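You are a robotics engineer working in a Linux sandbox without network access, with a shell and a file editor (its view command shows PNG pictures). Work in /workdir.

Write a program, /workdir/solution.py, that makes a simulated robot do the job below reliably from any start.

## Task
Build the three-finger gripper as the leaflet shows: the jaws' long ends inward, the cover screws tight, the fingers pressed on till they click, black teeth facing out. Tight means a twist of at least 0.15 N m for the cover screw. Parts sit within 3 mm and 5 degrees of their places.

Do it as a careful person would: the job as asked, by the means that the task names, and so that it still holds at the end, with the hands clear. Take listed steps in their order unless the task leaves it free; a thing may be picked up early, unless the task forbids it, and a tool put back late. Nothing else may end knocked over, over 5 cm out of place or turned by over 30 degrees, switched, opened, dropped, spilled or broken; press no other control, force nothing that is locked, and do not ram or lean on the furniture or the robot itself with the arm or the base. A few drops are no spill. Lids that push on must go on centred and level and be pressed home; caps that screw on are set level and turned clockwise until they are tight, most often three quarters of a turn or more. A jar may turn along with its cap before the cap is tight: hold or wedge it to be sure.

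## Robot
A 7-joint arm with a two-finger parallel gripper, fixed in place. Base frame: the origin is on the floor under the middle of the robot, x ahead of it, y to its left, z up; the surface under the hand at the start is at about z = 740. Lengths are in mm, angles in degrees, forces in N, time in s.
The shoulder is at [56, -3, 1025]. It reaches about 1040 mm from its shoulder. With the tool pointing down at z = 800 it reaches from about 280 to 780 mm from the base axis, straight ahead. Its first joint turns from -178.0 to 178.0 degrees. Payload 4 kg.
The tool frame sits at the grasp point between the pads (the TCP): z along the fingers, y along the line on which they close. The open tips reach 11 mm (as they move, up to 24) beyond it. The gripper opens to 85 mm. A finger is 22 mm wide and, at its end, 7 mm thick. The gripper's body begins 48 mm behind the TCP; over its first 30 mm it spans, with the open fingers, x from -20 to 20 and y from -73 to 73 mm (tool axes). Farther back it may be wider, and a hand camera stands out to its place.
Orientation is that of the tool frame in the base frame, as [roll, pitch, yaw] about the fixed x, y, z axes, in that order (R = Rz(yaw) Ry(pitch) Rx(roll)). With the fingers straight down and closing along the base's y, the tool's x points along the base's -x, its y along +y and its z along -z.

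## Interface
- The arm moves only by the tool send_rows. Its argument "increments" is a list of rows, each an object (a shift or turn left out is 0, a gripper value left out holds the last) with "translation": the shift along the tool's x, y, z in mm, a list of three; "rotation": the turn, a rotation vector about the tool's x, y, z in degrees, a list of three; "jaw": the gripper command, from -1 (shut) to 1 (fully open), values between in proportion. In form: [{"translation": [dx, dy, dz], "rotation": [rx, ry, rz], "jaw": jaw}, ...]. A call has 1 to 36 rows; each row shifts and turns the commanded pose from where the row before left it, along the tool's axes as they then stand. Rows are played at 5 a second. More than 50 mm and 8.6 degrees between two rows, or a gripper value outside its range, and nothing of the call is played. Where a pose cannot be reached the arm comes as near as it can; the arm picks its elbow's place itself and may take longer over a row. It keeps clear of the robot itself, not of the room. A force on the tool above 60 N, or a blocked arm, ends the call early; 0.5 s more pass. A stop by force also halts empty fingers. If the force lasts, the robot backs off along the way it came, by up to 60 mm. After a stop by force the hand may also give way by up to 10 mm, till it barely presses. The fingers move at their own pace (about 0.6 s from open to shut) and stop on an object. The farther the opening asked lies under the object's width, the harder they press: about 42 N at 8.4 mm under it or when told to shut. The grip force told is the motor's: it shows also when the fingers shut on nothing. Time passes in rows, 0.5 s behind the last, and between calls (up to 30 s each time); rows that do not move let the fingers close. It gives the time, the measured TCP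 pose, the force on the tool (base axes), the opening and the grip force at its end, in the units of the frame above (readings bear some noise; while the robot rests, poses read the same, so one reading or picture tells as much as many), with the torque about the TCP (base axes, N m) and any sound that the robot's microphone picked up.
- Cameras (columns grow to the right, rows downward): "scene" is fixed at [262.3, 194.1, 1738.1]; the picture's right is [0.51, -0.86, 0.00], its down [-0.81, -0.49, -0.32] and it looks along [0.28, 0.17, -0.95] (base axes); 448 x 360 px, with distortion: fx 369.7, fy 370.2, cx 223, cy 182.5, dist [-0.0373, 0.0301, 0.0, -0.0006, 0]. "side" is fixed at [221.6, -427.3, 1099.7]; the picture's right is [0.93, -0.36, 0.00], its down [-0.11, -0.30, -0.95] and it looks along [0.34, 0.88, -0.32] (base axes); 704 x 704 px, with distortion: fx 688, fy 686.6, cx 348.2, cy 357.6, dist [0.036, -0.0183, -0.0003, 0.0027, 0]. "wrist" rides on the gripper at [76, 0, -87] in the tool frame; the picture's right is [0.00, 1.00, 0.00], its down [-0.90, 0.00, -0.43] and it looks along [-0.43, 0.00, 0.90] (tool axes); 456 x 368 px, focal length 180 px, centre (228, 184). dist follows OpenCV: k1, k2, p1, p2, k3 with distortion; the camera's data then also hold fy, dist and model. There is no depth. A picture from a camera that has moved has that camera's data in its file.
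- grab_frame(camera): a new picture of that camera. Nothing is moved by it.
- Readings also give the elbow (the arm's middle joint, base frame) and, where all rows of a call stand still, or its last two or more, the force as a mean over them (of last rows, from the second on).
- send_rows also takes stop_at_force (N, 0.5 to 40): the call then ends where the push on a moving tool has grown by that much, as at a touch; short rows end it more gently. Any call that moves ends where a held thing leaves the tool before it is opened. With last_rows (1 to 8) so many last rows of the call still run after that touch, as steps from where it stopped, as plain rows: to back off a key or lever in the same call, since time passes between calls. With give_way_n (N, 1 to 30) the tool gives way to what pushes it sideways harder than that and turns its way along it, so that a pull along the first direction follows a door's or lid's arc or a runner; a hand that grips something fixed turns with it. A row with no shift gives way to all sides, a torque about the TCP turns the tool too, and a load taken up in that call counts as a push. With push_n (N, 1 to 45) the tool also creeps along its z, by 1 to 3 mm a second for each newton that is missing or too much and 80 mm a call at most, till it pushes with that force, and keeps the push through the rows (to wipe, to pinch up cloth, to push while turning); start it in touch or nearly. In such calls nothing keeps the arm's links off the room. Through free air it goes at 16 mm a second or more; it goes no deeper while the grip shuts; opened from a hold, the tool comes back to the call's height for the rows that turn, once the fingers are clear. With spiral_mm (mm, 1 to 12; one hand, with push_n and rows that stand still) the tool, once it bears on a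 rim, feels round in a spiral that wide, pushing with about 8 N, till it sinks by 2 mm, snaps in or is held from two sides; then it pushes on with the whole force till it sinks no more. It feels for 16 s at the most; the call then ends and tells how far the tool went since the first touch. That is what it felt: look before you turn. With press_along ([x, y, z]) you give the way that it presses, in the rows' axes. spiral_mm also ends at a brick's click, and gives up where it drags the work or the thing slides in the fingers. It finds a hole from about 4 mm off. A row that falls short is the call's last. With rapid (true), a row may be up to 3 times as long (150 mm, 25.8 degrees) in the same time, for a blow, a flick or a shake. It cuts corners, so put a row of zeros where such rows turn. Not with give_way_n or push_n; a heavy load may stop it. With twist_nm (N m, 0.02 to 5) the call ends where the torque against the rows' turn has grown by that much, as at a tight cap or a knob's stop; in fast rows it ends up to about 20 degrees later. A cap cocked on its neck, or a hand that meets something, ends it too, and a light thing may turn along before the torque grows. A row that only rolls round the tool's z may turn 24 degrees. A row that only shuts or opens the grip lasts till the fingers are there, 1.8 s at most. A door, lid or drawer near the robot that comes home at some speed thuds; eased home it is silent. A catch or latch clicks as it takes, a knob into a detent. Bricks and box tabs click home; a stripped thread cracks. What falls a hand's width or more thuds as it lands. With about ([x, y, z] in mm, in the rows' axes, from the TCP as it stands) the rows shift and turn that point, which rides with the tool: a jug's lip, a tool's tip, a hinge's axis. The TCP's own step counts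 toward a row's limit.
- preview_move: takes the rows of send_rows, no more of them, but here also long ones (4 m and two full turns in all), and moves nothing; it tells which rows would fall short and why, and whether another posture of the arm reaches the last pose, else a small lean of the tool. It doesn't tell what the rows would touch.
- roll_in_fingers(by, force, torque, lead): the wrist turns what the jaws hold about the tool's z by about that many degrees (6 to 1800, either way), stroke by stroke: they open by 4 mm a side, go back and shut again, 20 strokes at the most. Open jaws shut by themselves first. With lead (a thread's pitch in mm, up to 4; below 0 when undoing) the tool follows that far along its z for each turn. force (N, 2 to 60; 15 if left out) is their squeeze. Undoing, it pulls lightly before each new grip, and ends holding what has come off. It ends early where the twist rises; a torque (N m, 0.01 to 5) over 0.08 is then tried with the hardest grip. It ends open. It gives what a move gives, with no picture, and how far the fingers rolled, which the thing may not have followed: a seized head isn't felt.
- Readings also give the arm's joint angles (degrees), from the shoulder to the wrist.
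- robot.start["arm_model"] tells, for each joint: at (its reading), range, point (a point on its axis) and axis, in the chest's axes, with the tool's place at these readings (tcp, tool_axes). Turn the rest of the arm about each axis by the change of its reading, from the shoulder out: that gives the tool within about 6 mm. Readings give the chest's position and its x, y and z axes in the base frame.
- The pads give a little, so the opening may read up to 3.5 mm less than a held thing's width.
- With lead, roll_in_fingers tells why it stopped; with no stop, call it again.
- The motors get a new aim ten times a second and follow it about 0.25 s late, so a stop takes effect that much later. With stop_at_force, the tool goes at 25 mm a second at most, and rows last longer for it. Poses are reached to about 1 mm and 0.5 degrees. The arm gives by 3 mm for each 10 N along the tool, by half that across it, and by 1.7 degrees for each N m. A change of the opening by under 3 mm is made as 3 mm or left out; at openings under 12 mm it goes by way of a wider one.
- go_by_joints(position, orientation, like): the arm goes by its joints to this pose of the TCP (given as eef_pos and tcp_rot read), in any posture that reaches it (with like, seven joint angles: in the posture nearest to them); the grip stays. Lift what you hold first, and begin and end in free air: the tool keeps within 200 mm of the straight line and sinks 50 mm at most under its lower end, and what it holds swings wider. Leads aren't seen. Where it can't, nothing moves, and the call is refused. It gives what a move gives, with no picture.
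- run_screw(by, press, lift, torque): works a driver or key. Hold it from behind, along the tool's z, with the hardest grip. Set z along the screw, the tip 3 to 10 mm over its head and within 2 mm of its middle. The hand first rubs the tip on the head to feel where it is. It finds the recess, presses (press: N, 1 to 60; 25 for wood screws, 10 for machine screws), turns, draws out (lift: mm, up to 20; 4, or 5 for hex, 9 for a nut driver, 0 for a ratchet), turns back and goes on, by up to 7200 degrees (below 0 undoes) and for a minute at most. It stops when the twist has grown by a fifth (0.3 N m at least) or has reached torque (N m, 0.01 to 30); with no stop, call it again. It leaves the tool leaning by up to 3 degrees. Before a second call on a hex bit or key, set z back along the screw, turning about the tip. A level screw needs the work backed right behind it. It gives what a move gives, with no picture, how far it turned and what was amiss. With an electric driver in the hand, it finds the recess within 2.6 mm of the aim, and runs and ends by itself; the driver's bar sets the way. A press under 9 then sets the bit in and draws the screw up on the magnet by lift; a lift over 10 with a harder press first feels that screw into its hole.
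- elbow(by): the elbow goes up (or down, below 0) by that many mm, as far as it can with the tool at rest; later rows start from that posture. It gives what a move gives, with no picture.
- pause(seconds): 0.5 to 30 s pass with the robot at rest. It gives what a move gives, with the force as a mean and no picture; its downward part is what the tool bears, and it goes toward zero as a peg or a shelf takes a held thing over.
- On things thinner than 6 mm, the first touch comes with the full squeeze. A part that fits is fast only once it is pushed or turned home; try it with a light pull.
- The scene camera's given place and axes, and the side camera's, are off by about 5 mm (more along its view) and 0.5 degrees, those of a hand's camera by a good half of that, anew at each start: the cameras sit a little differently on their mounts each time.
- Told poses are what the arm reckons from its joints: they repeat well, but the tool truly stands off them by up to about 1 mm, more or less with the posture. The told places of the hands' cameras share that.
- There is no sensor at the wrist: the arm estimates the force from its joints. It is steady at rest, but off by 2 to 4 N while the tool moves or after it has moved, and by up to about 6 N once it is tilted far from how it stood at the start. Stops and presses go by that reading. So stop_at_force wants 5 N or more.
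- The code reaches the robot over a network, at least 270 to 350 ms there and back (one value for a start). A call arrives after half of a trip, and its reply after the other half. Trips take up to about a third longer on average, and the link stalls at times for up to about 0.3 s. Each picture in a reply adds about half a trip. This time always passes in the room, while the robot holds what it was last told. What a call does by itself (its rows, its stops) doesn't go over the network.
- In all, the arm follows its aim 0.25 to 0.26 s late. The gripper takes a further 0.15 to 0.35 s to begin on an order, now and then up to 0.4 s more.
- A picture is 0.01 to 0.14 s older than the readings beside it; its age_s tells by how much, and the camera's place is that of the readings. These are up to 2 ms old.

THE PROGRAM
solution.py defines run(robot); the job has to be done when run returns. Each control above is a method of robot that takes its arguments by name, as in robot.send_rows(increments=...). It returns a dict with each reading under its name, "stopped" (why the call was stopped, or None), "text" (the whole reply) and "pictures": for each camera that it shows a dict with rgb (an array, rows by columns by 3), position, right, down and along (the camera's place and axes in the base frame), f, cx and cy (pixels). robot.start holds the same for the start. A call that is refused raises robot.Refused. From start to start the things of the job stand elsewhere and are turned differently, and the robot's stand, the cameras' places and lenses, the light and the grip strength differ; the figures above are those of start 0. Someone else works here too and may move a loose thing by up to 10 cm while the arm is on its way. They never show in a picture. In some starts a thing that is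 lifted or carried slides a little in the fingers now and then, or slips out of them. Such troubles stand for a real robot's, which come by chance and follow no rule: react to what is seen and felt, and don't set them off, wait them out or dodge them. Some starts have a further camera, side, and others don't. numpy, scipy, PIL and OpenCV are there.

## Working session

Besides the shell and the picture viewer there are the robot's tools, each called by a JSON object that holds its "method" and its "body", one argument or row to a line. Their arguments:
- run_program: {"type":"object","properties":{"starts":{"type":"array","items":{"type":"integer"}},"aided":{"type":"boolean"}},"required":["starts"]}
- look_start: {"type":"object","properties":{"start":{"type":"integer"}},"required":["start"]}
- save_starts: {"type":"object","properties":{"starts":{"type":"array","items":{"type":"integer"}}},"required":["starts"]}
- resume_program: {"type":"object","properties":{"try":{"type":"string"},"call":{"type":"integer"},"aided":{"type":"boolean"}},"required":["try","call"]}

Start 0 reads:
t: 0.0
eef_pos: [429.0, 26.7, 1083.6]
tcp_rot: [-179.9, 0.1, 180.0]
ft_force: [0.0, 0.0, 0.0]
wrist_torque: [0.0, 0.0, 0.0]
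grip_width: 85.2
gripper_force: 0.1
joint angles: [-50.7, 32.2, -90.6, 89.2, 32.3, 91.0, 140.6]
elbow: [189.9, -176.9, 1383.8]
chest position: [-0.0, 0.0, 1024.7]
chest axes: [[1.0, 0.0, 0.0], [0.0, 1.0, 0.0], [0.0, 0.0, 1.0]]
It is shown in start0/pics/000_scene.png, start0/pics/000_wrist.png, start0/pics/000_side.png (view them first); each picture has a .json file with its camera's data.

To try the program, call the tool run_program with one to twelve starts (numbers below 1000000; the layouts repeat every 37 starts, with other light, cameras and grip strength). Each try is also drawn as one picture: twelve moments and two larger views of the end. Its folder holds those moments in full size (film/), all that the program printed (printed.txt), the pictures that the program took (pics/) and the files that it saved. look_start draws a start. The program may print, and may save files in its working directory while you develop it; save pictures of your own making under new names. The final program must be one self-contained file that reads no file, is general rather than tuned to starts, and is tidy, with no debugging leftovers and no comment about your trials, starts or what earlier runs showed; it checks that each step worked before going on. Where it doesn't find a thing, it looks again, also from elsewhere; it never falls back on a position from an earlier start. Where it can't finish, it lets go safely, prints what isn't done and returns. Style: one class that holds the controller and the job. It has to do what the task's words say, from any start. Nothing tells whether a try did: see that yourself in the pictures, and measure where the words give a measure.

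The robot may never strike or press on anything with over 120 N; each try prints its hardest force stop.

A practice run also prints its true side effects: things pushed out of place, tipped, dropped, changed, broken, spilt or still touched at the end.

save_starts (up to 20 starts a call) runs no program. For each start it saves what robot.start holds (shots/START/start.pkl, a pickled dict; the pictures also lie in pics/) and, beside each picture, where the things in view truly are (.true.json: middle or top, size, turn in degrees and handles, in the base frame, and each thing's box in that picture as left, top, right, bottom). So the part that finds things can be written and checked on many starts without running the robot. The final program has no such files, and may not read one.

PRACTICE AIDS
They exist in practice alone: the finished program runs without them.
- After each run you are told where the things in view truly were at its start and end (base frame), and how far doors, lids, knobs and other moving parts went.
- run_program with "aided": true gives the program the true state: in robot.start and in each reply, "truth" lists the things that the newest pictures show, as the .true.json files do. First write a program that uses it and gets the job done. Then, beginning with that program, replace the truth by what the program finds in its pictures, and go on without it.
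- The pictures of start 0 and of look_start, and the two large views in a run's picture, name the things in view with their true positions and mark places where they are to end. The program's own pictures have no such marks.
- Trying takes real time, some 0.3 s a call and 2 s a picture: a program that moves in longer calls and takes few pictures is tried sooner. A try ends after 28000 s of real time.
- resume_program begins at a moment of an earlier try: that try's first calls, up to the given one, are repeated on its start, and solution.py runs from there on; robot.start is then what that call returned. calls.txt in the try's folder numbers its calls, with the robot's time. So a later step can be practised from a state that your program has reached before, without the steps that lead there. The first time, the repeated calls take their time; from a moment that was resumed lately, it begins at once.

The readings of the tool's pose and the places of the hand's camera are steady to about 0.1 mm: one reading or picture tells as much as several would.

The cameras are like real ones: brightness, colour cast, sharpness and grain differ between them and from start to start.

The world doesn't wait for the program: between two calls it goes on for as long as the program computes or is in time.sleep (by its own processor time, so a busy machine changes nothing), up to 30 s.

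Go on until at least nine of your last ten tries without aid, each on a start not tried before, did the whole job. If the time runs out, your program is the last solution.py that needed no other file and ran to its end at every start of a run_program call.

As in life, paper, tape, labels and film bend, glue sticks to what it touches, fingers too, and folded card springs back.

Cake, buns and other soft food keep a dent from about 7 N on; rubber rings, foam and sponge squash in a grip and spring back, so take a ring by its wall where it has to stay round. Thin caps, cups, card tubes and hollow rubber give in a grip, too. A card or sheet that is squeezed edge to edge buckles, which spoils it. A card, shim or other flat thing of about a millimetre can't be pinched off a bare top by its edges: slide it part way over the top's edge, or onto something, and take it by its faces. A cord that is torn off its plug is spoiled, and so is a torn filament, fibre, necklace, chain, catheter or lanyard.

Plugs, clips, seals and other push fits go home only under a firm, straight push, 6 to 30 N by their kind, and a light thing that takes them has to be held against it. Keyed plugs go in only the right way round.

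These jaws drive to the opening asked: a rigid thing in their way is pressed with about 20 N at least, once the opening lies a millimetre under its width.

```bash
cd /workdir; ls -laR . | head -50; cat start0/pics/*.json; nproc; python3 -c "import cv2, scipy, numpy; print(cv2.__version__, scipy.__version__, numpy.__version__)"; python3 --version
```

```text
.:
total 16
drwxr-xr-x  4 agent agent 4096 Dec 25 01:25 .
drwxr-xr-x 22 root  root  4096 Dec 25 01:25 ..
drwxr-xr-x  2 agent agent 4096 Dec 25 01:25 pics
drwxr-xr-x  3 agent agent 4096 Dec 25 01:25 start0

./pics:
total 8
drwxr-xr-x 2 agent agent 4096 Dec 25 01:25 .
drwxr-xr-x 4 agent agent 4096 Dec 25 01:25 ..

./start0:
total 12
drwxr-xr-x 3 agent agent 4096 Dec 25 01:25 .
drwxr-xr-x 4 agent agent 4096 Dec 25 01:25 ..
drwxr-xr-x 2 agent agent 4096 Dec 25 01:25 pics

./start0/pics:
total 1312
drwxr-xr-x 2 agent agent   4096 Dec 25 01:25 .
drwxr-xr-x 3 agent agent   4096 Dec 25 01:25 ..
-rw-r--r-- 1 agent agent    272 Jan  1  1970 000_scene.json
-rw-r--r-- 1 agent agent 284492 Jan  1  1970 000_scene.png
-rw-r--r-- 1 agent agent    275 Jan  1  1970 000_side.json
-rw-r--r-- 1 agent agent 760263 Jan  1  1970 000_side.png
-rw-r--r-- 1 agent agent    193 Jan  1  1970 000_wrist.json
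-rw-r--r-- 1 agent agent 273755 Jan  1  1970 000_wrist.png
{"position": [262.3, 194.1, 1738.1], "right": [0.5145, -0.8575, 0.0], "down": [-0.8119, -0.4871, -0.3218], "along": [0.2759, 0.1656, -0.9468], "f": 369.7, "cx": 223.0, "cy": 182.5, "fy": 370.2, "dist": [-0.0373, 0.0301, 0.0, -0.0006, 0], "model": "radial", "age_s": 0.033}{"position": [221.6, -427.3, 1099.7], "right": [0.9348, -0.3552, 0.0], "down": [-0.1148, -0.3022, -0.9463], "along": [0.3361, 0.8846, -0.3232], "f": 688.0, "cx": 348.2, "cy": 357.6, "fy": 686.6, "dist": [0.036, -0.0183, -0.0003, 0.0027, 0], "model": "radial", "age_s": 0.031}{"position": [353.0, 26.7, 1170.2], "right": [0.0001, 1.0, -0.0004], "down": [0.9026, 0.0001, 0.4305], "along": [0.4305, -0.0004, -0.9026], "f": 180.5, "cx": 228.0, "cy": 184.0, "age_s": 0.038}2
4.12.0 1.16.1 2.3.5
Python 3.13.15
```

View /workdir/start0/pics/000_scene.png

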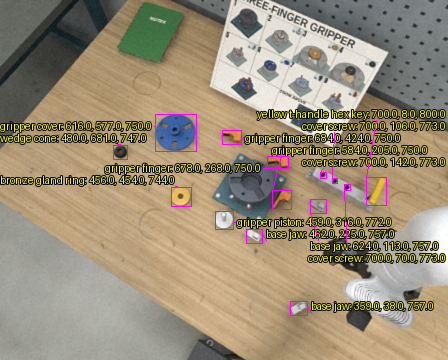

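View /workdir/start0/pics/000_wrist.png

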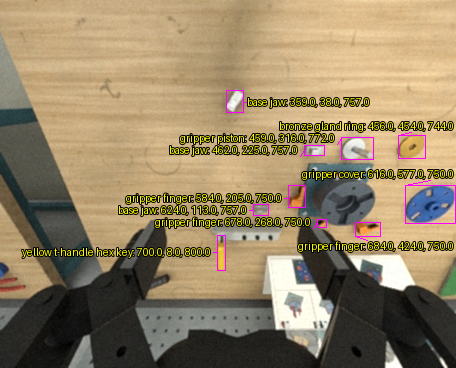

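View /workdir/start0/pics/000_side.png

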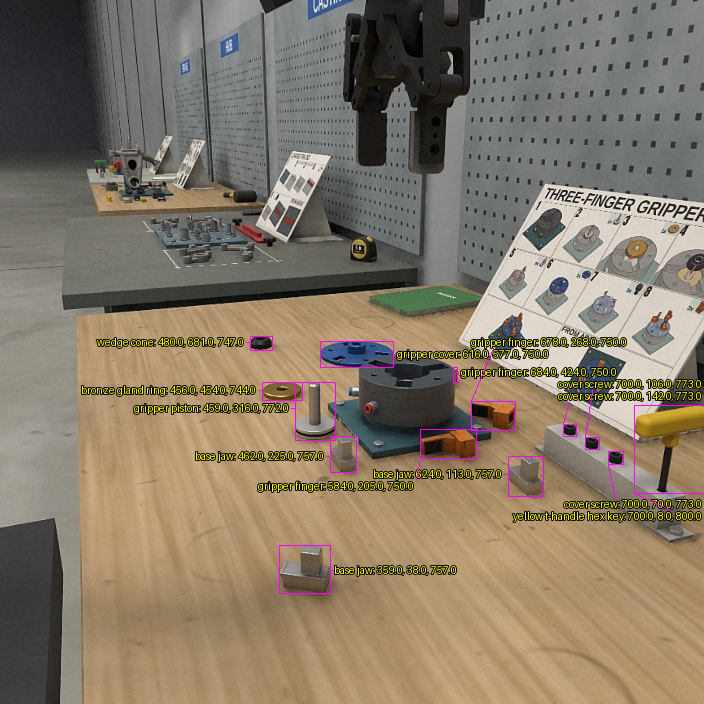

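{"method": "save_starts", "body": {
  "starts": [0,1,2,3,4,5,6,7,8,9,10,11,12,13,14,15,16,17,18,19]
}}

```text
shots/0: start.pkl, pics/000_scene.true.json, pics/000_wrist.true.json, pics/000_side.true.json
shots/1: start.pkl, pics/000_scene.true.json, pics/000_wrist.true.json, pics/000_side.true.json
shots/2: start.pkl, pics/000_scene.true.json, pics/000_wrist.true.json, pics/000_side.true.json
shots/3: start.pkl, pics/000_scene.true.json, pics/000_wrist.true.json, pics/000_side.true.json
shots/4: start.pkl, pics/000_scene.true.json, pics/000_wrist.true.json, pics/000_side.true.json
shots/5: start.pkl, pics/000_scene.true.json, pics/000_wrist.true.json, pics/000_side.true.json
shots/6: start.pkl, pics/000_scene.true.json, pics/000_wrist.true.json, pics/000_side.true.json
shots/7: start.pkl, pics/000_scene.true.json, pics/000_wrist.true.json, pics/000_side.true.json
shots/8: start.pkl, pics/000_scene.true.json, pics/000_wrist.true.json, pics/000_side.true.json
shots/9: start.pkl, pics/000_scene.true.json, pics/000_wrist.true.json, pics/000_side.true.json
shots/10: start.pkl, pics/000_scene.true.json, pics/000_wrist.true.json, pics/000_side.true.json
shots/11: start.pkl, pics/000_scene.true.json, pics/000_wrist.true.json, pics/000_side.true.json
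shots/12: start.pkl, pics/000_scene.true.json, pics/000_wrist.true.json, pics/000_side.true.json
shots/13: start.pkl, pics/000_scene.true.json, pics/000_wrist.true.json, pics/000_side.true.json
shots/14: start.pkl, pics/000_scene.true.json, pics/000_wrist.true.json, pics/000_side.true.json
shots/15: start.pkl, pics/000_scene.true.json, pics/000_wrist.true.json, pics/000_side.true.json
shots/16: start.pkl, pics/000_scene.true.json, pics/000_wrist.true.json, pics/000_side.true.json
shots/17: start.pkl, pics/000_scene.true.json, pics/000_wrist.true.json, pics/000_side.true.json
shots/18: start.pkl, pics/000_scene.true.json, pics/000_wrist.true.json, pics/000_side.true.json
shots/19: start.pkl, pics/000_scene.true.json, pics/000_wrist.true.json, pics/000_side.true.json
```

{"method": "look_start", "body": {
  "start": 1
}}

```text
t: 0.0
eef_pos: [284.8, 360.5, 1059.9]
tcp_rot: [-180.0, 0.0, -179.9]
ft_force: [0.0, 0.0, 0.0]
wrist_torque: [0.0, 0.0, 0.0]
grip_width: 85.1
gripper_force: 0.1
joint angles: [56.5, 16.1, -1.8, 84.8, 0.5, 79.1, 121.7]
elbow: [129.1, 94.1, 1429.0]
chest position: [-0.1, -0.2, 1024.8]
chest axes: [[1.0, 0.0, 0.0], [0.0, 1.0, 0.0], [0.0, 0.0, 1.0]]
pictures: runs/002_start1/pics/000_scene.png, runs/002_start1/pics/000_wrist.png, runs/002_start1/pics/000_side.png
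```

```bash
cd /workdir; ls -R shots/0 runs; cat shots/0/pics/000_scene.true.json; echo; python3 -c "
import pickle
d=pickle.load(open('shots/0/start.pkl','rb'))
for k,v in d.items():
    if k=='pictures':
        for c,p in v.items(): print(c,{a:(b.shape if hasattr(b,'shape') and a=='rgb' else b) for a,b in p.items()})
    else: print(k,v)
"
```

```text
runs:
002_start1

runs/002_start1:
pics

runs/002_start1/pics:
000_scene.json
000_scene.png
000_side.json
000_side.png
000_wrist.json
000_wrist.png

shots/0:
pics
start.pkl

shots/0/pics:
000_scene.json
000_scene.png
000_scene.true.json
000_side.json
000_side.png
000_side.true.json
000_wrist.json
000_wrist.png
000_wrist.true.json
{"time_s": 0.0, "things": [{"name": "gripper piston", "centre": [459.0, 316.0, 772.0], "size": [49.0, 49.0, 65.0], "yaw": -107.0, "tilt": 0, "foot_top_z": [740.0, 805.0], "box": [215, 211, 233, 229]}, {"name": "bronze gland ring", "centre": [456.0, 454.0, 744.0], "size": [55.0, 55.0, 8.0], "yaw": -145.0, "tilt": 0, "foot_top_z": [740.0, 748.0], "box": [171, 187, 191, 206]}, {"name": "wedge cone", "centre": [480.0, 681.0, 747.0], "size": [38.0, 38.0, 14.0], "yaw": -31.0, "tilt": 0, "foot_top_z": [740.0, 754.0], "box": [113, 145, 127, 159]}, {"name": "gripper cover", "centre": [616.0, 577.0, 750.0], "size": [120.0, 120.0, 20.0], "yaw": -2.0, "tilt": 0, "foot_top_z": [740.0, 760.0], "box": [155, 114, 196, 151]}, {"name": "base jaw", "centre": [462.0, 225.0, 757.0], "size": [39.0, 18.0, 34.0], "yaw": -91.0, "tilt": 0, "foot_top_z": [740.0, 774.0], "box": [246, 229, 262, 243]}, {"name": "base jaw", "centre": [359.0, 38.0, 757.0], "size": [39.0, 18.0, 34.0], "yaw": -33.0, "tilt": 0, "foot_top_z": [740.0, 774.0], "box": [290, 301, 307, 315]}, {"name": "base jaw", "centre": [624.0, 113.0, 757.0], "size":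 [39.0, 18.0, 34.0], "yaw": -92.0, "tilt": 0, "foot_top_z": [740.0, 774.0], "box": [310, 199, 326, 213]}, {"name": "gripper finger", "centre": [684.0, 424.0, 750.0], "size": [28.0, 22.0, 56.0], "yaw": -157.0, "tilt": 93, "foot_top_z": [738.0, 763.0], "box": [222, 130, 241, 144]}, {"name": "cover screw", "centre": [700.0, 142.0, 773.0], "size": [13.0, 13.0, 22.0], "yaw": -90.0, "tilt": 0, "foot_top_z": [762.0, 784.0], "box": [320, 172, 326, 178]}, {"name": "gripper finger", "centre": [584.0, 205.0, 750.0], "size": [28.0, 22.0, 56.0], "yaw": -93.0, "tilt": 93, "foot_top_z": [738.0, 763.0], "box": [272, 190, 291, 209]}, {"name": "cover screw", "centre": [700.0, 106.0, 773.0], "size": [13.0, 13.0, 22.0], "yaw": -90.0, "tilt": 0, "foot_top_z": [762.0, 784.0], "box": [332, 178, 337, 183]}, {"name": "gripper finger", "centre": [678.0, 268.0, 750.0], "size": [28.0, 22.0, 56.0], "yaw": -143.0, "tilt": 93, "foot_top_z": [738.0, 763.0], "box": [267, 156, 288, 168]}, {"name": "cover screw", "centre": [700.0, 70.0, 773.0], "size": [13.0, 13.0, 22.0], "yaw": -90.0, "tilt": 0, "foot_top_z": [762.0, 784.0], "box": [344, 184, 350, 190]}, {"name": "yellow t-handle hex key", "centre": [700.0, 8.0, 800.0], "size": [76.0, 18.0, 112.0], "yaw": 180.0, "tilt": 0, "foot_top_z": [744.0, 856.0], "box": [366, 177, 386, 205]}]}
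stopped None
text t: 0.0
eef_pos: [429.0, 26.7, 1083.6]
tcp_rot: [-179.9, 0.1, 180.0]
ft_force: [0.0, 0.0, 0.0]
wrist_torque: [0.0, 0.0, 0.0]
grip_width: 85.2
gripper_force: 0.1
joint angles: [-50.7, 32.2, -90.6, 89.2, 32.3, 91.0, 140.6]
elbow: [189.9, -176.9, 1383.8]
chest position: [-0.0, 0.0, 1024.7]
chest axes: [[1.0, 0.0, 0.0], [0.0, 1.0, 0.0], [0.0, 0.0, 1.0]]
t 0.0
eef_pos [429.0, 26.7, 1083.6]
tcp_rot [-179.9, 0.1, 180.0]
ft_force [0.0, 0.0, 0.0]
wrist_torque [0.0, 0.0, 0.0]
grip_width 85.2
gripper_force 0.1
joint angles [-50.7, 32.2, -90.6, 89.2, 32.3, 91.0, 140.6]
elbow [189.9, -176.9, 1383.8]
chest position [-0.0, 0.0, 1024.7]
chest axes [[1.0, 0.0, 0.0], [0.0, 1.0, 0.0], [0.0, 0.0, 1.0]]
scene {'position': array([ 262.3,  194.1, 1738.1]), 'right': array([ 0.5145, -0.8575,  0.    ]), 'down': array([-0.8119, -0.4871, -0.3218]), 'along': array([ 0.2759,  0.1656, -0.9468]), 'f': 369.7, 'cx': 223.0, 'cy': 182.5, 'fy': 370.2, 'dist': array([-0.0373,  0.0301,  0.    , -0.0006,  0.    ]), 'model': 'radial', 'age_s': 0.033, 'rgb': (360, 448, 3)}
wrist {'position': array([ 353. ,   26.7, 1170.2]), 'right': array([ 1.e-04,  1.e+00, -4.e-04]), 'down': array([9.026e-01, 1.000e-04, 4.305e-01]), 'along': array([ 4.305e-01, -4.000e-04, -9.026e-01]), 'f': 180.5, 'cx': 228.0, 'cy': 184.0, 'age_s': 0.038, 'rgb': (368, 456, 3)}
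side {'position': array([ 221.6, -427.3, 1099.7]), 'right': array([ 0.9348, -0.3552,  0.    ]), 'down': array([-0.1148, -0.3022, -0.9463]), 'along': array([ 0.3361,  0.8846, -0.3232]), 'f': 688.0, 'cx': 348.2, 'cy': 357.6, 'fy': 686.6, 'dist': array([ 0.036 , -0.0183, -0.0003,  0.0027,  0.    ]), 'model': 'radial', 'age_s': 0.031, 'rgb': (704, 704, 3)}
arm_model {'at': [-50.69, 32.23, -90.65, 89.22, 32.33, 91.0, 140.56], 'range': [[-175.0, 175.0], [-126.0, 126.0], [-175.0, 175.0], [2.0, 145.0], [-175.0, 175.0], [-117.0, 117.0], [-175.0, 175.0]], 'point': [[60.0, 0.0, -128.4], [55.8, -3.4, 0.0], [122.0, -94.3, 178.0], [189.6, -176.9, 359.3], [347.1, -40.4, 366.4], [428.8, 27.0, 368.2], [428.8, 27.0, 200.8]], 'axis': [[0.0, 0.0, 1.0], [0.7737, 0.6336, 0.0], [-0.3379, 0.4127, -0.8459], [-0.5446, 0.6473, 0.5333], [-0.7721, -0.6352, -0.0176], [-0.6353, 0.7723, -0.0016], [-0.0012, 0.0011, 1.0]], 'slides': [False, False, False, False, False, False, False], 'tcp': [429.0, 26.8, 58.7], 'tool_axes': [[-1.0, 0.0, -0.0012], [0.0, 1.0, -0.0011], [0.0012, -0.0011, -1.0]]}
```

View /workdir/runs/002_start1/pics/000_side.png

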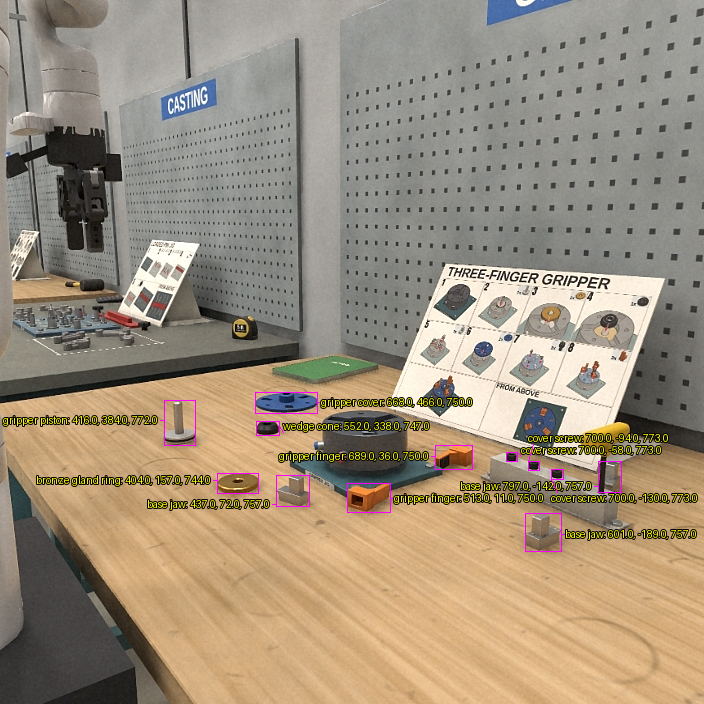

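View /workdir/runs/002_start1/pics/000_scene.png

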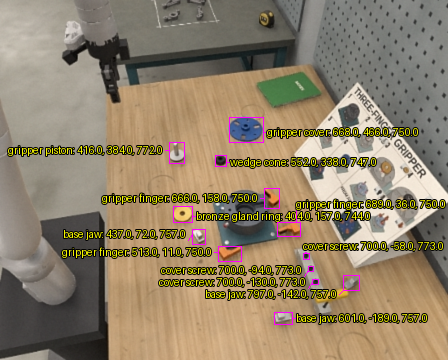

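```bash
cd /workdir; mkdir -p dev view; cat > dev/mosaic.py <<'E'
import pickle, numpy as np, cv2
for cam,n,cols in (('scene',20,4),('wrist',20,4)):
    ims=[]
    for s in range(n):
        d=pickle.load(open(f'shots/{s}/start.pkl','rb'))
        im=d['pictures'][cam]['rgb'][:,:,::-1].copy()
        cv2.putText(im,str(s),(5,25),0,0.8,(0,0,255),2)
        ims.append(im)
    rows=[np.hstack(ims[i:i+cols]) for i in range(0,n,cols)]
    cv2.imwrite(f'view/{cam}_all.png',np.vstack(rows))
for s in range(20):
    d=pickle.load(open(f'shots/{s}/start.pkl','rb'))
    print(s,d['eef_pos'],d['tcp_rot'],{c:(p['position'].round().tolist(),p['f']) for c,p in d['pictures'].items()},d['chest position'],d['arm_model']['point'][0])
E
python3 dev/mosaic.py
```

```text
0 [429.0, 26.7, 1083.6] [-179.9, 0.1, 180.0] {'scene': ([262.0, 194.0, 1738.0], 369.7), 'wrist': ([353.0, 27.0, 1170.0], 180.5), 'side': ([222.0, -427.0, 1100.0], 688.0)} [-0.0, 0.0, 1024.7] [60.0, 0.0, -128.4]
1 [284.8, 360.5, 1059.9] [-180.0, 0.0, -179.9] {'scene': ([402.0, -436.0, 1641.0], 362.6), 'wrist': ([208.0, 361.0, 1146.0], 180.5), 'side': ([15.0, -618.0, 1096.0], 677.0)} [-0.1, -0.2, 1024.8] [60.0, 0.0, -128.4]
2 [414.9, 197.9, 1036.1] [-180.0, 0.0, -179.9] {'scene': ([-17.0, -446.0, 1404.0], 431.4), 'wrist': ([340.0, 198.0, 1121.0], 180.5), 'side': ([-352.0, 968.0, 1433.0], 932.1)} [0.1, -0.1, 1024.5] [60.0, 0.0, -128.4]
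3 [494.2, -178.1, 1027.0] [180.0, 0.0, -179.9] {'scene': ([33.0, 809.0, 1764.0], 461.9), 'wrist': ([418.0, -178.0, 1114.0], 180.5), 'side': ([74.0, -663.0, 1134.0], 700.2)} [0.3, 0.3, 1024.7] [60.0, 0.0, -128.4]
4 [452.0, -84.9, 1081.4] [-180.0, 0.0, -179.9] {'scene': ([180.0, -561.0, 1535.0], 354.1), 'wrist': ([375.0, -85.0, 1168.0], 180.5), 'side': ([110.0, 751.0, 1239.0], 693.9)} [-0.1, 0.0, 1024.8] [60.0, 0.0, -128.4]
5 [461.3, 287.6, 1032.3] [-180.0, 0.0, -179.9] {'scene': ([149.0, -332.0, 1545.0], 413.6), 'wrist': ([385.0, 287.0, 1119.0], 180.5), 'side': ([-212.0, -772.0, 1253.0], 950.1)} [-0.0, -0.0, 1025.0] [60.0, 0.0, -128.4]
6 [323.9, 327.0, 1057.4] [179.9, 0.0, -180.0] {'scene': ([449.0, -328.0, 1570.0], 392.5), 'wrist': ([247.0, 327.0, 1144.0], 180.5), 'side': ([10.0, -826.0, 1171.0], 950.1)} [-0.1, -0.0, 1024.8] [60.0, 0.0, -128.4]
7 [473.9, -57.5, 1095.4] [180.0, 0.0, -179.9] {'scene': ([346.0, 979.0, 1426.0], 374.9), 'wrist': ([398.0, -58.0, 1182.0], 180.5), 'side': ([-55.0, -857.0, 1138.0], 950.1)} [-0.0, -0.2, 1024.9] [60.0, 0.0, -128.4]
8 [517.9, 5.2, 1027.7] [180.0, 0.0, -179.8] {'scene': ([-79.0, 891.0, 1706.0], 461.9), 'wrist': ([442.0, 5.0, 1114.0], 180.5), 'side': ([31.0, 866.0, 1090.0], 808.5)} [0.2, 0.0, 1024.8] [60.0, 0.0, -128.4]
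9 [469.8, 84.8, 1023.6] [180.0, 0.0, 179.9] {'scene': ([98.0, 792.0, 1487.0], 430.0), 'wrist': ([393.0, 85.0, 1110.0], 180.5), 'side': ([174.0, -593.0, 1229.0], 686.1)} [0.1, 0.0, 1024.7] [60.0, 0.0, -128.4]
10 [234.6, 393.5, 1106.9] [180.0, -0.1, 180.0] {'scene': ([301.0, -404.0, 1547.0], 383.0), 'wrist': ([158.0, 393.0, 1194.0], 180.5), 'side': ([24.0, -1292.0, 1431.0], 950.1)} [-0.1, 0.0, 1024.6] [60.0, 0.0, -128.4]
11 [388.0, 261.0, 1017.5] [-180.0, 0.0, -179.9] {'scene': ([227.0, 783.0, 1613.0], 425.0), 'wrist': ([311.0, 261.0, 1104.0], 180.5), 'side': ([246.0, -562.0, 1127.0], 604.4)} [0.1, 0.2, 1025.0] [60.0, 0.0, -128.4]
12 [434.2, 152.0, 1031.4] [179.9, 0.0, -179.9] {'scene': ([365.0, -542.0, 1557.0], 384.9), 'wrist': ([358.0, 152.0, 1118.0], 180.5), 'side': ([190.0, 804.0, 1246.0], 644.3)} [0.2, 0.1, 1024.8] [60.0, 0.0, -128.4]
13 [496.6, -220.0, 1043.8] [-180.0, -0.1, -180.0] {'scene': ([154.0, 538.0, 1633.0], 341.3), 'wrist': ([420.0, -220.0, 1130.0], 180.5), 'side': ([-67.0, -938.0, 1119.0], 950.1)} [-0.0, -0.0, 1024.8] [60.0, 0.0, -128.4]
14 [457.3, -130.9, 1037.1] [180.0, 0.0, -179.9] {'scene': ([130.0, 1134.0, 1532.0], 461.9), 'wrist': ([381.0, -131.0, 1124.0], 180.5), 'side': ([304.0, -737.0, 1221.0], 776.1)} [-0.1, -0.0, 1024.9] [60.0, 0.0, -128.4]
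15 [205.2, 420.4, 1071.3] [180.0, 0.0, -179.9] {'scene': ([174.0, -351.0, 1545.0], 390.1), 'wrist': ([129.0, 421.0, 1158.0], 180.5), 'side': ([-384.0, 1245.0, 1246.0], 950.1)} [-0.2, 0.3, 1024.9] [60.0, 0.0, -128.4]
16 [330.9, 319.5, 1073.0] [-180.0, 0.0, -180.0] {'scene': ([136.0, -376.0, 1867.0], 461.9), 'wrist': ([254.0, 319.0, 1160.0], 180.5), 'side': ([179.0, -489.0, 1069.0], 666.2)} [-0.0, 0.0, 1024.7] [60.0, 0.0, -128.4]
17 [493.3, 240.1, 1073.1] [-180.0, 0.0, 180.0] {'scene': ([155.0, -374.0, 1459.0], 453.1), 'wrist': ([417.0, 240.0, 1160.0], 180.5), 'side': ([-226.0, 1239.0, 1347.0], 950.1)} [-0.1, 0.0, 1024.9] [60.0, 0.0, -128.4]
18 [379.1, 334.7, 1033.0] [180.0, 0.0, 180.0] {'scene': ([134.0, -425.0, 1396.0], 421.3), 'wrist': ([303.0, 335.0, 1120.0], 180.5), 'side': ([235.0, 1007.0, 1095.0], 708.2)} [-0.0, 0.0, 1024.9] [60.0, 0.0, -128.4]
19 [485.0, -114.9, 1043.6] [-180.0, 0.1, -179.9] {'scene': ([-106.0, 993.0, 1701.0], 461.9), 'wrist': ([408.0, -115.0, 1130.0], 180.5), 'side': ([51.0, -490.0, 1093.0], 830.8)} [0.1, 0.0, 1024.8] [60.0, 0.0, -128.4]
```

View /workdir/view/scene_all.png

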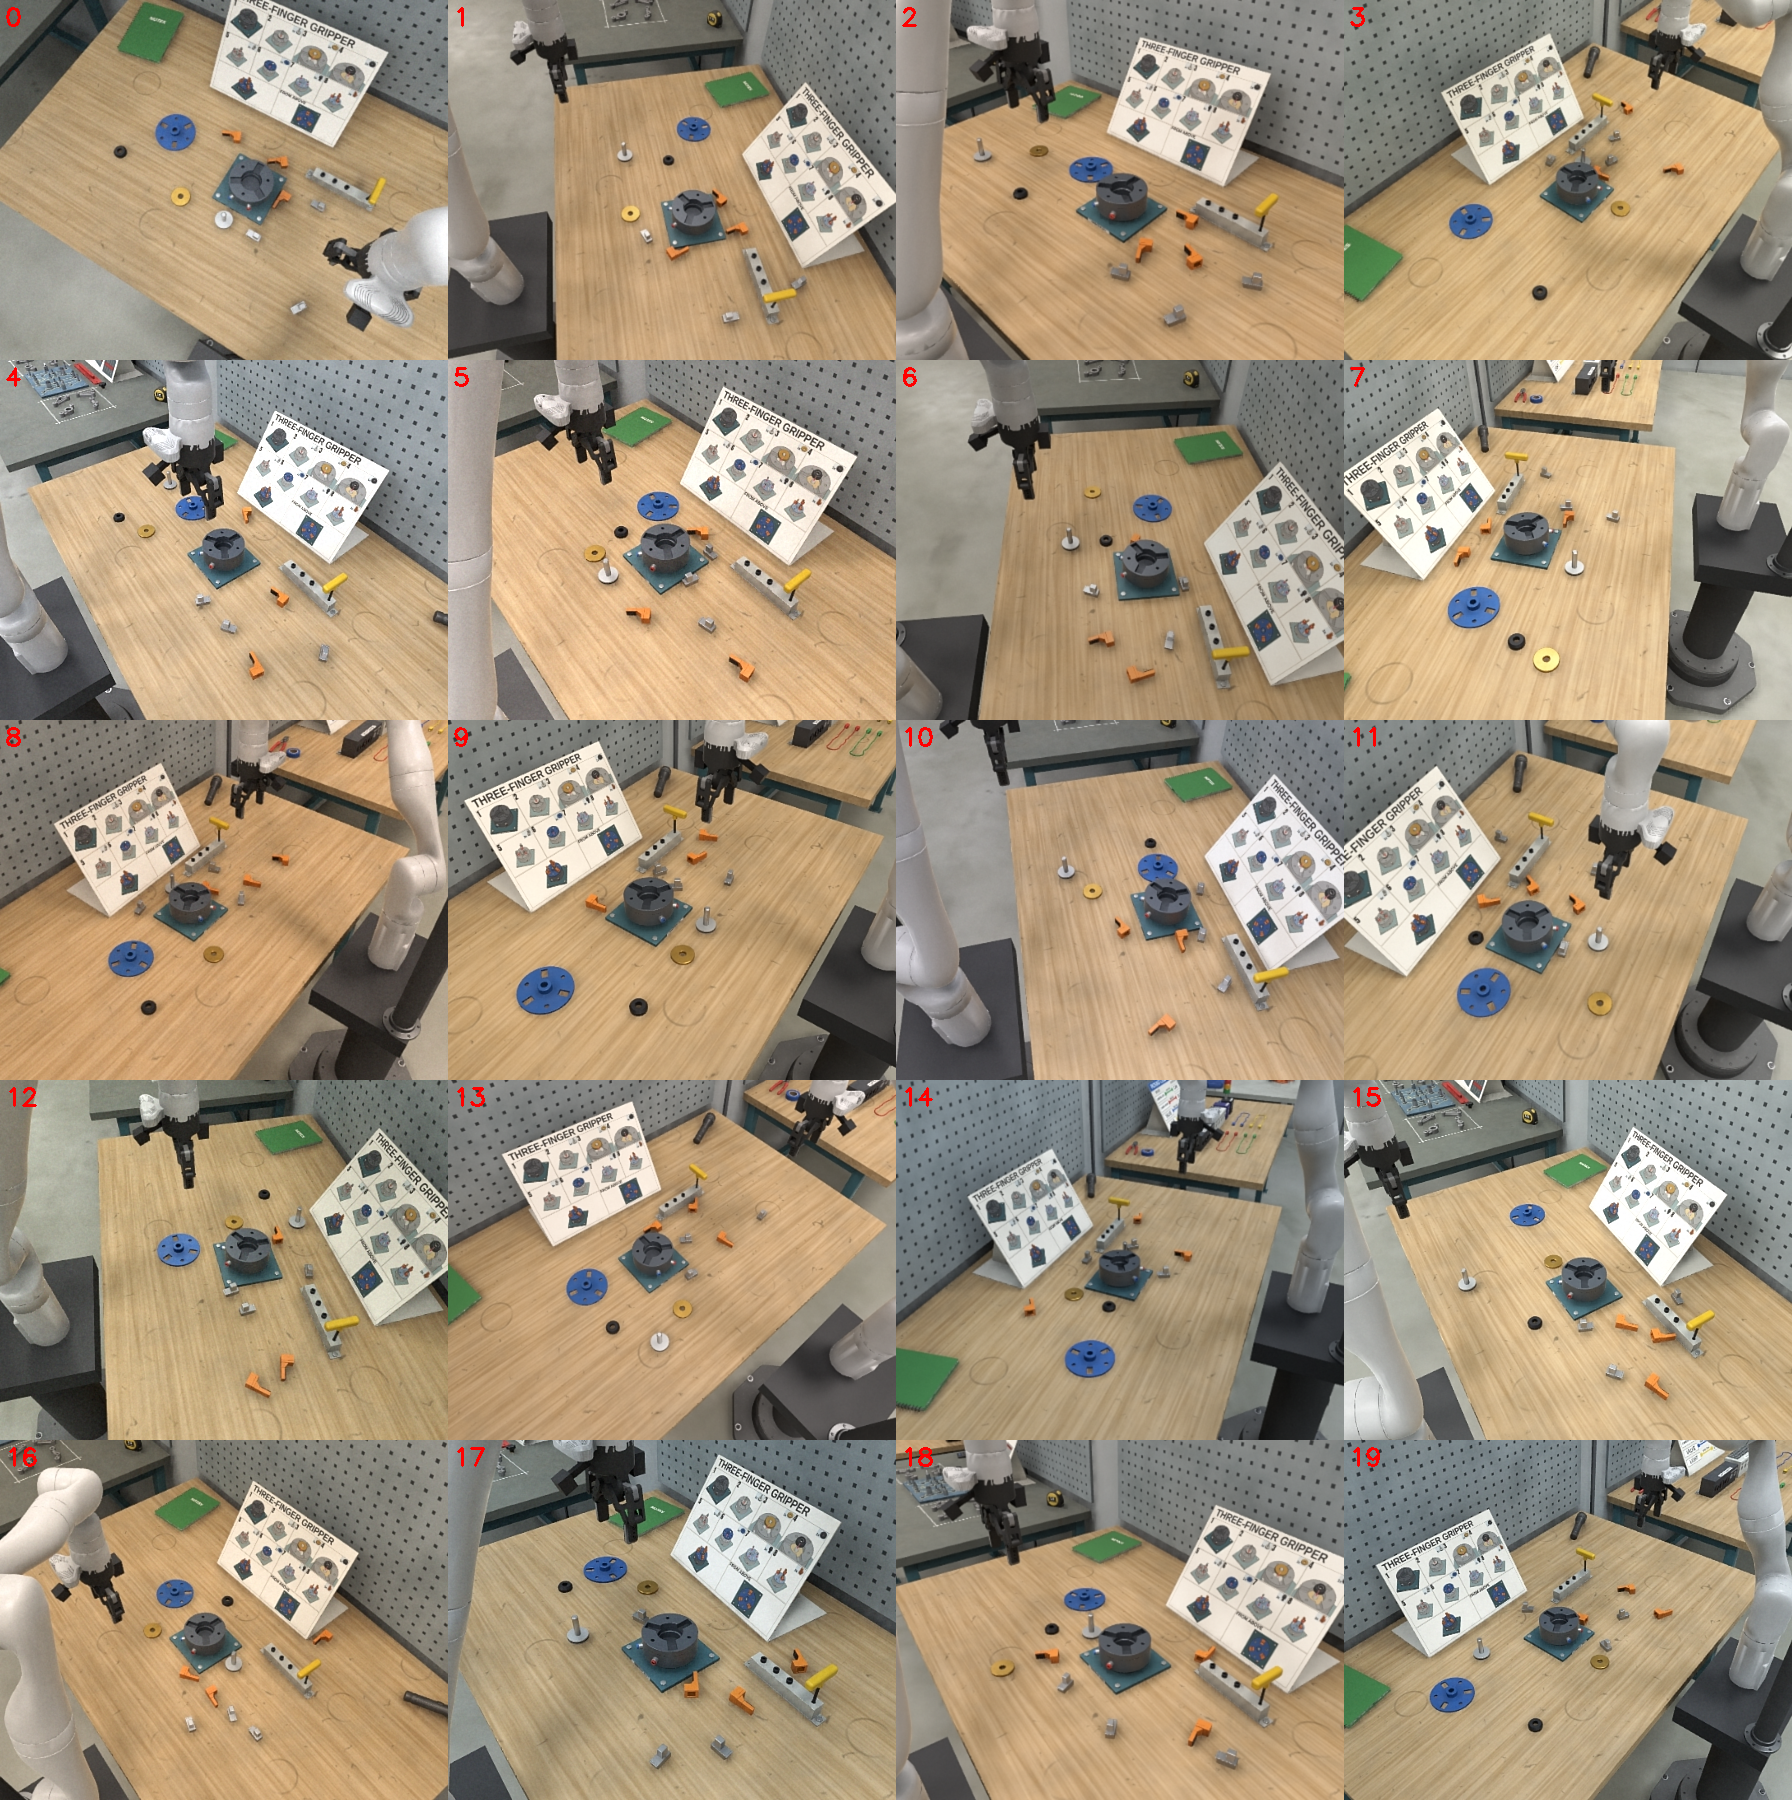

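{"method": "save_starts", "body": {
  "starts": [20,21,22,23,24,25,26,27,28,29,30,31,32,33,34,35,36,37,38,39]
}}

```text
shots/20: start.pkl, pics/000_scene.true.json, pics/000_wrist.true.json, pics/000_side.true.json
shots/21: start.pkl, pics/000_scene.true.json, pics/000_wrist.true.json, pics/000_side.true.json
shots/22: start.pkl, pics/000_scene.true.json, pics/000_wrist.true.json, pics/000_side.true.json
shots/23: start.pkl, pics/000_scene.true.json, pics/000_wrist.true.json, pics/000_side.true.json
shots/24: start.pkl, pics/000_scene.true.json, pics/000_wrist.true.json, pics/000_side.true.json
shots/25: start.pkl, pics/000_scene.true.json, pics/000_wrist.true.json, pics/000_side.true.json
shots/26: start.pkl, pics/000_scene.true.json, pics/000_wrist.true.json, pics/000_side.true.json
shots/27: start.pkl, pics/000_scene.true.json, pics/000_wrist.true.json, pics/000_side.true.json
shots/28: start.pkl, pics/000_scene.true.json, pics/000_wrist.true.json, pics/000_side.true.json
shots/29: start.pkl, pics/000_scene.true.json, pics/000_wrist.true.json, pics/000_side.true.json
shots/30: start.pkl, pics/000_scene.true.json, pics/000_wrist.true.json, pics/000_side.true.json
shots/31: start.pkl, pics/000_scene.true.json, pics/000_wrist.true.json, pics/000_side.true.json
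shots/32: start.pkl, pics/000_scene.true.json, pics/000_wrist.true.json, pics/000_side.true.json
shots/33: start.pkl, pics/000_scene.true.json, pics/000_wrist.true.json, pics/000_side.true.json
shots/34: start.pkl, pics/000_scene.true.json, pics/000_wrist.true.json, pics/000_side.true.json
shots/35: start.pkl, pics/000_scene.true.json, pics/000_wrist.true.json, pics/000_side.true.json
shots/36: start.pkl, pics/000_scene.true.json, pics/000_wrist.true.json, pics/000_side.true.json
shots/37: start.pkl, pics/000_scene.true.json, pics/000_wrist.true.json, pics/000_side.true.json
shots/38: start.pkl, pics/000_scene.true.json, pics/000_wrist.true.json, pics/000_side.true.json
shots/39: start.pkl, pics/000_scene.true.json, pics/000_wrist.true.json, pics/000_side.true.json
```

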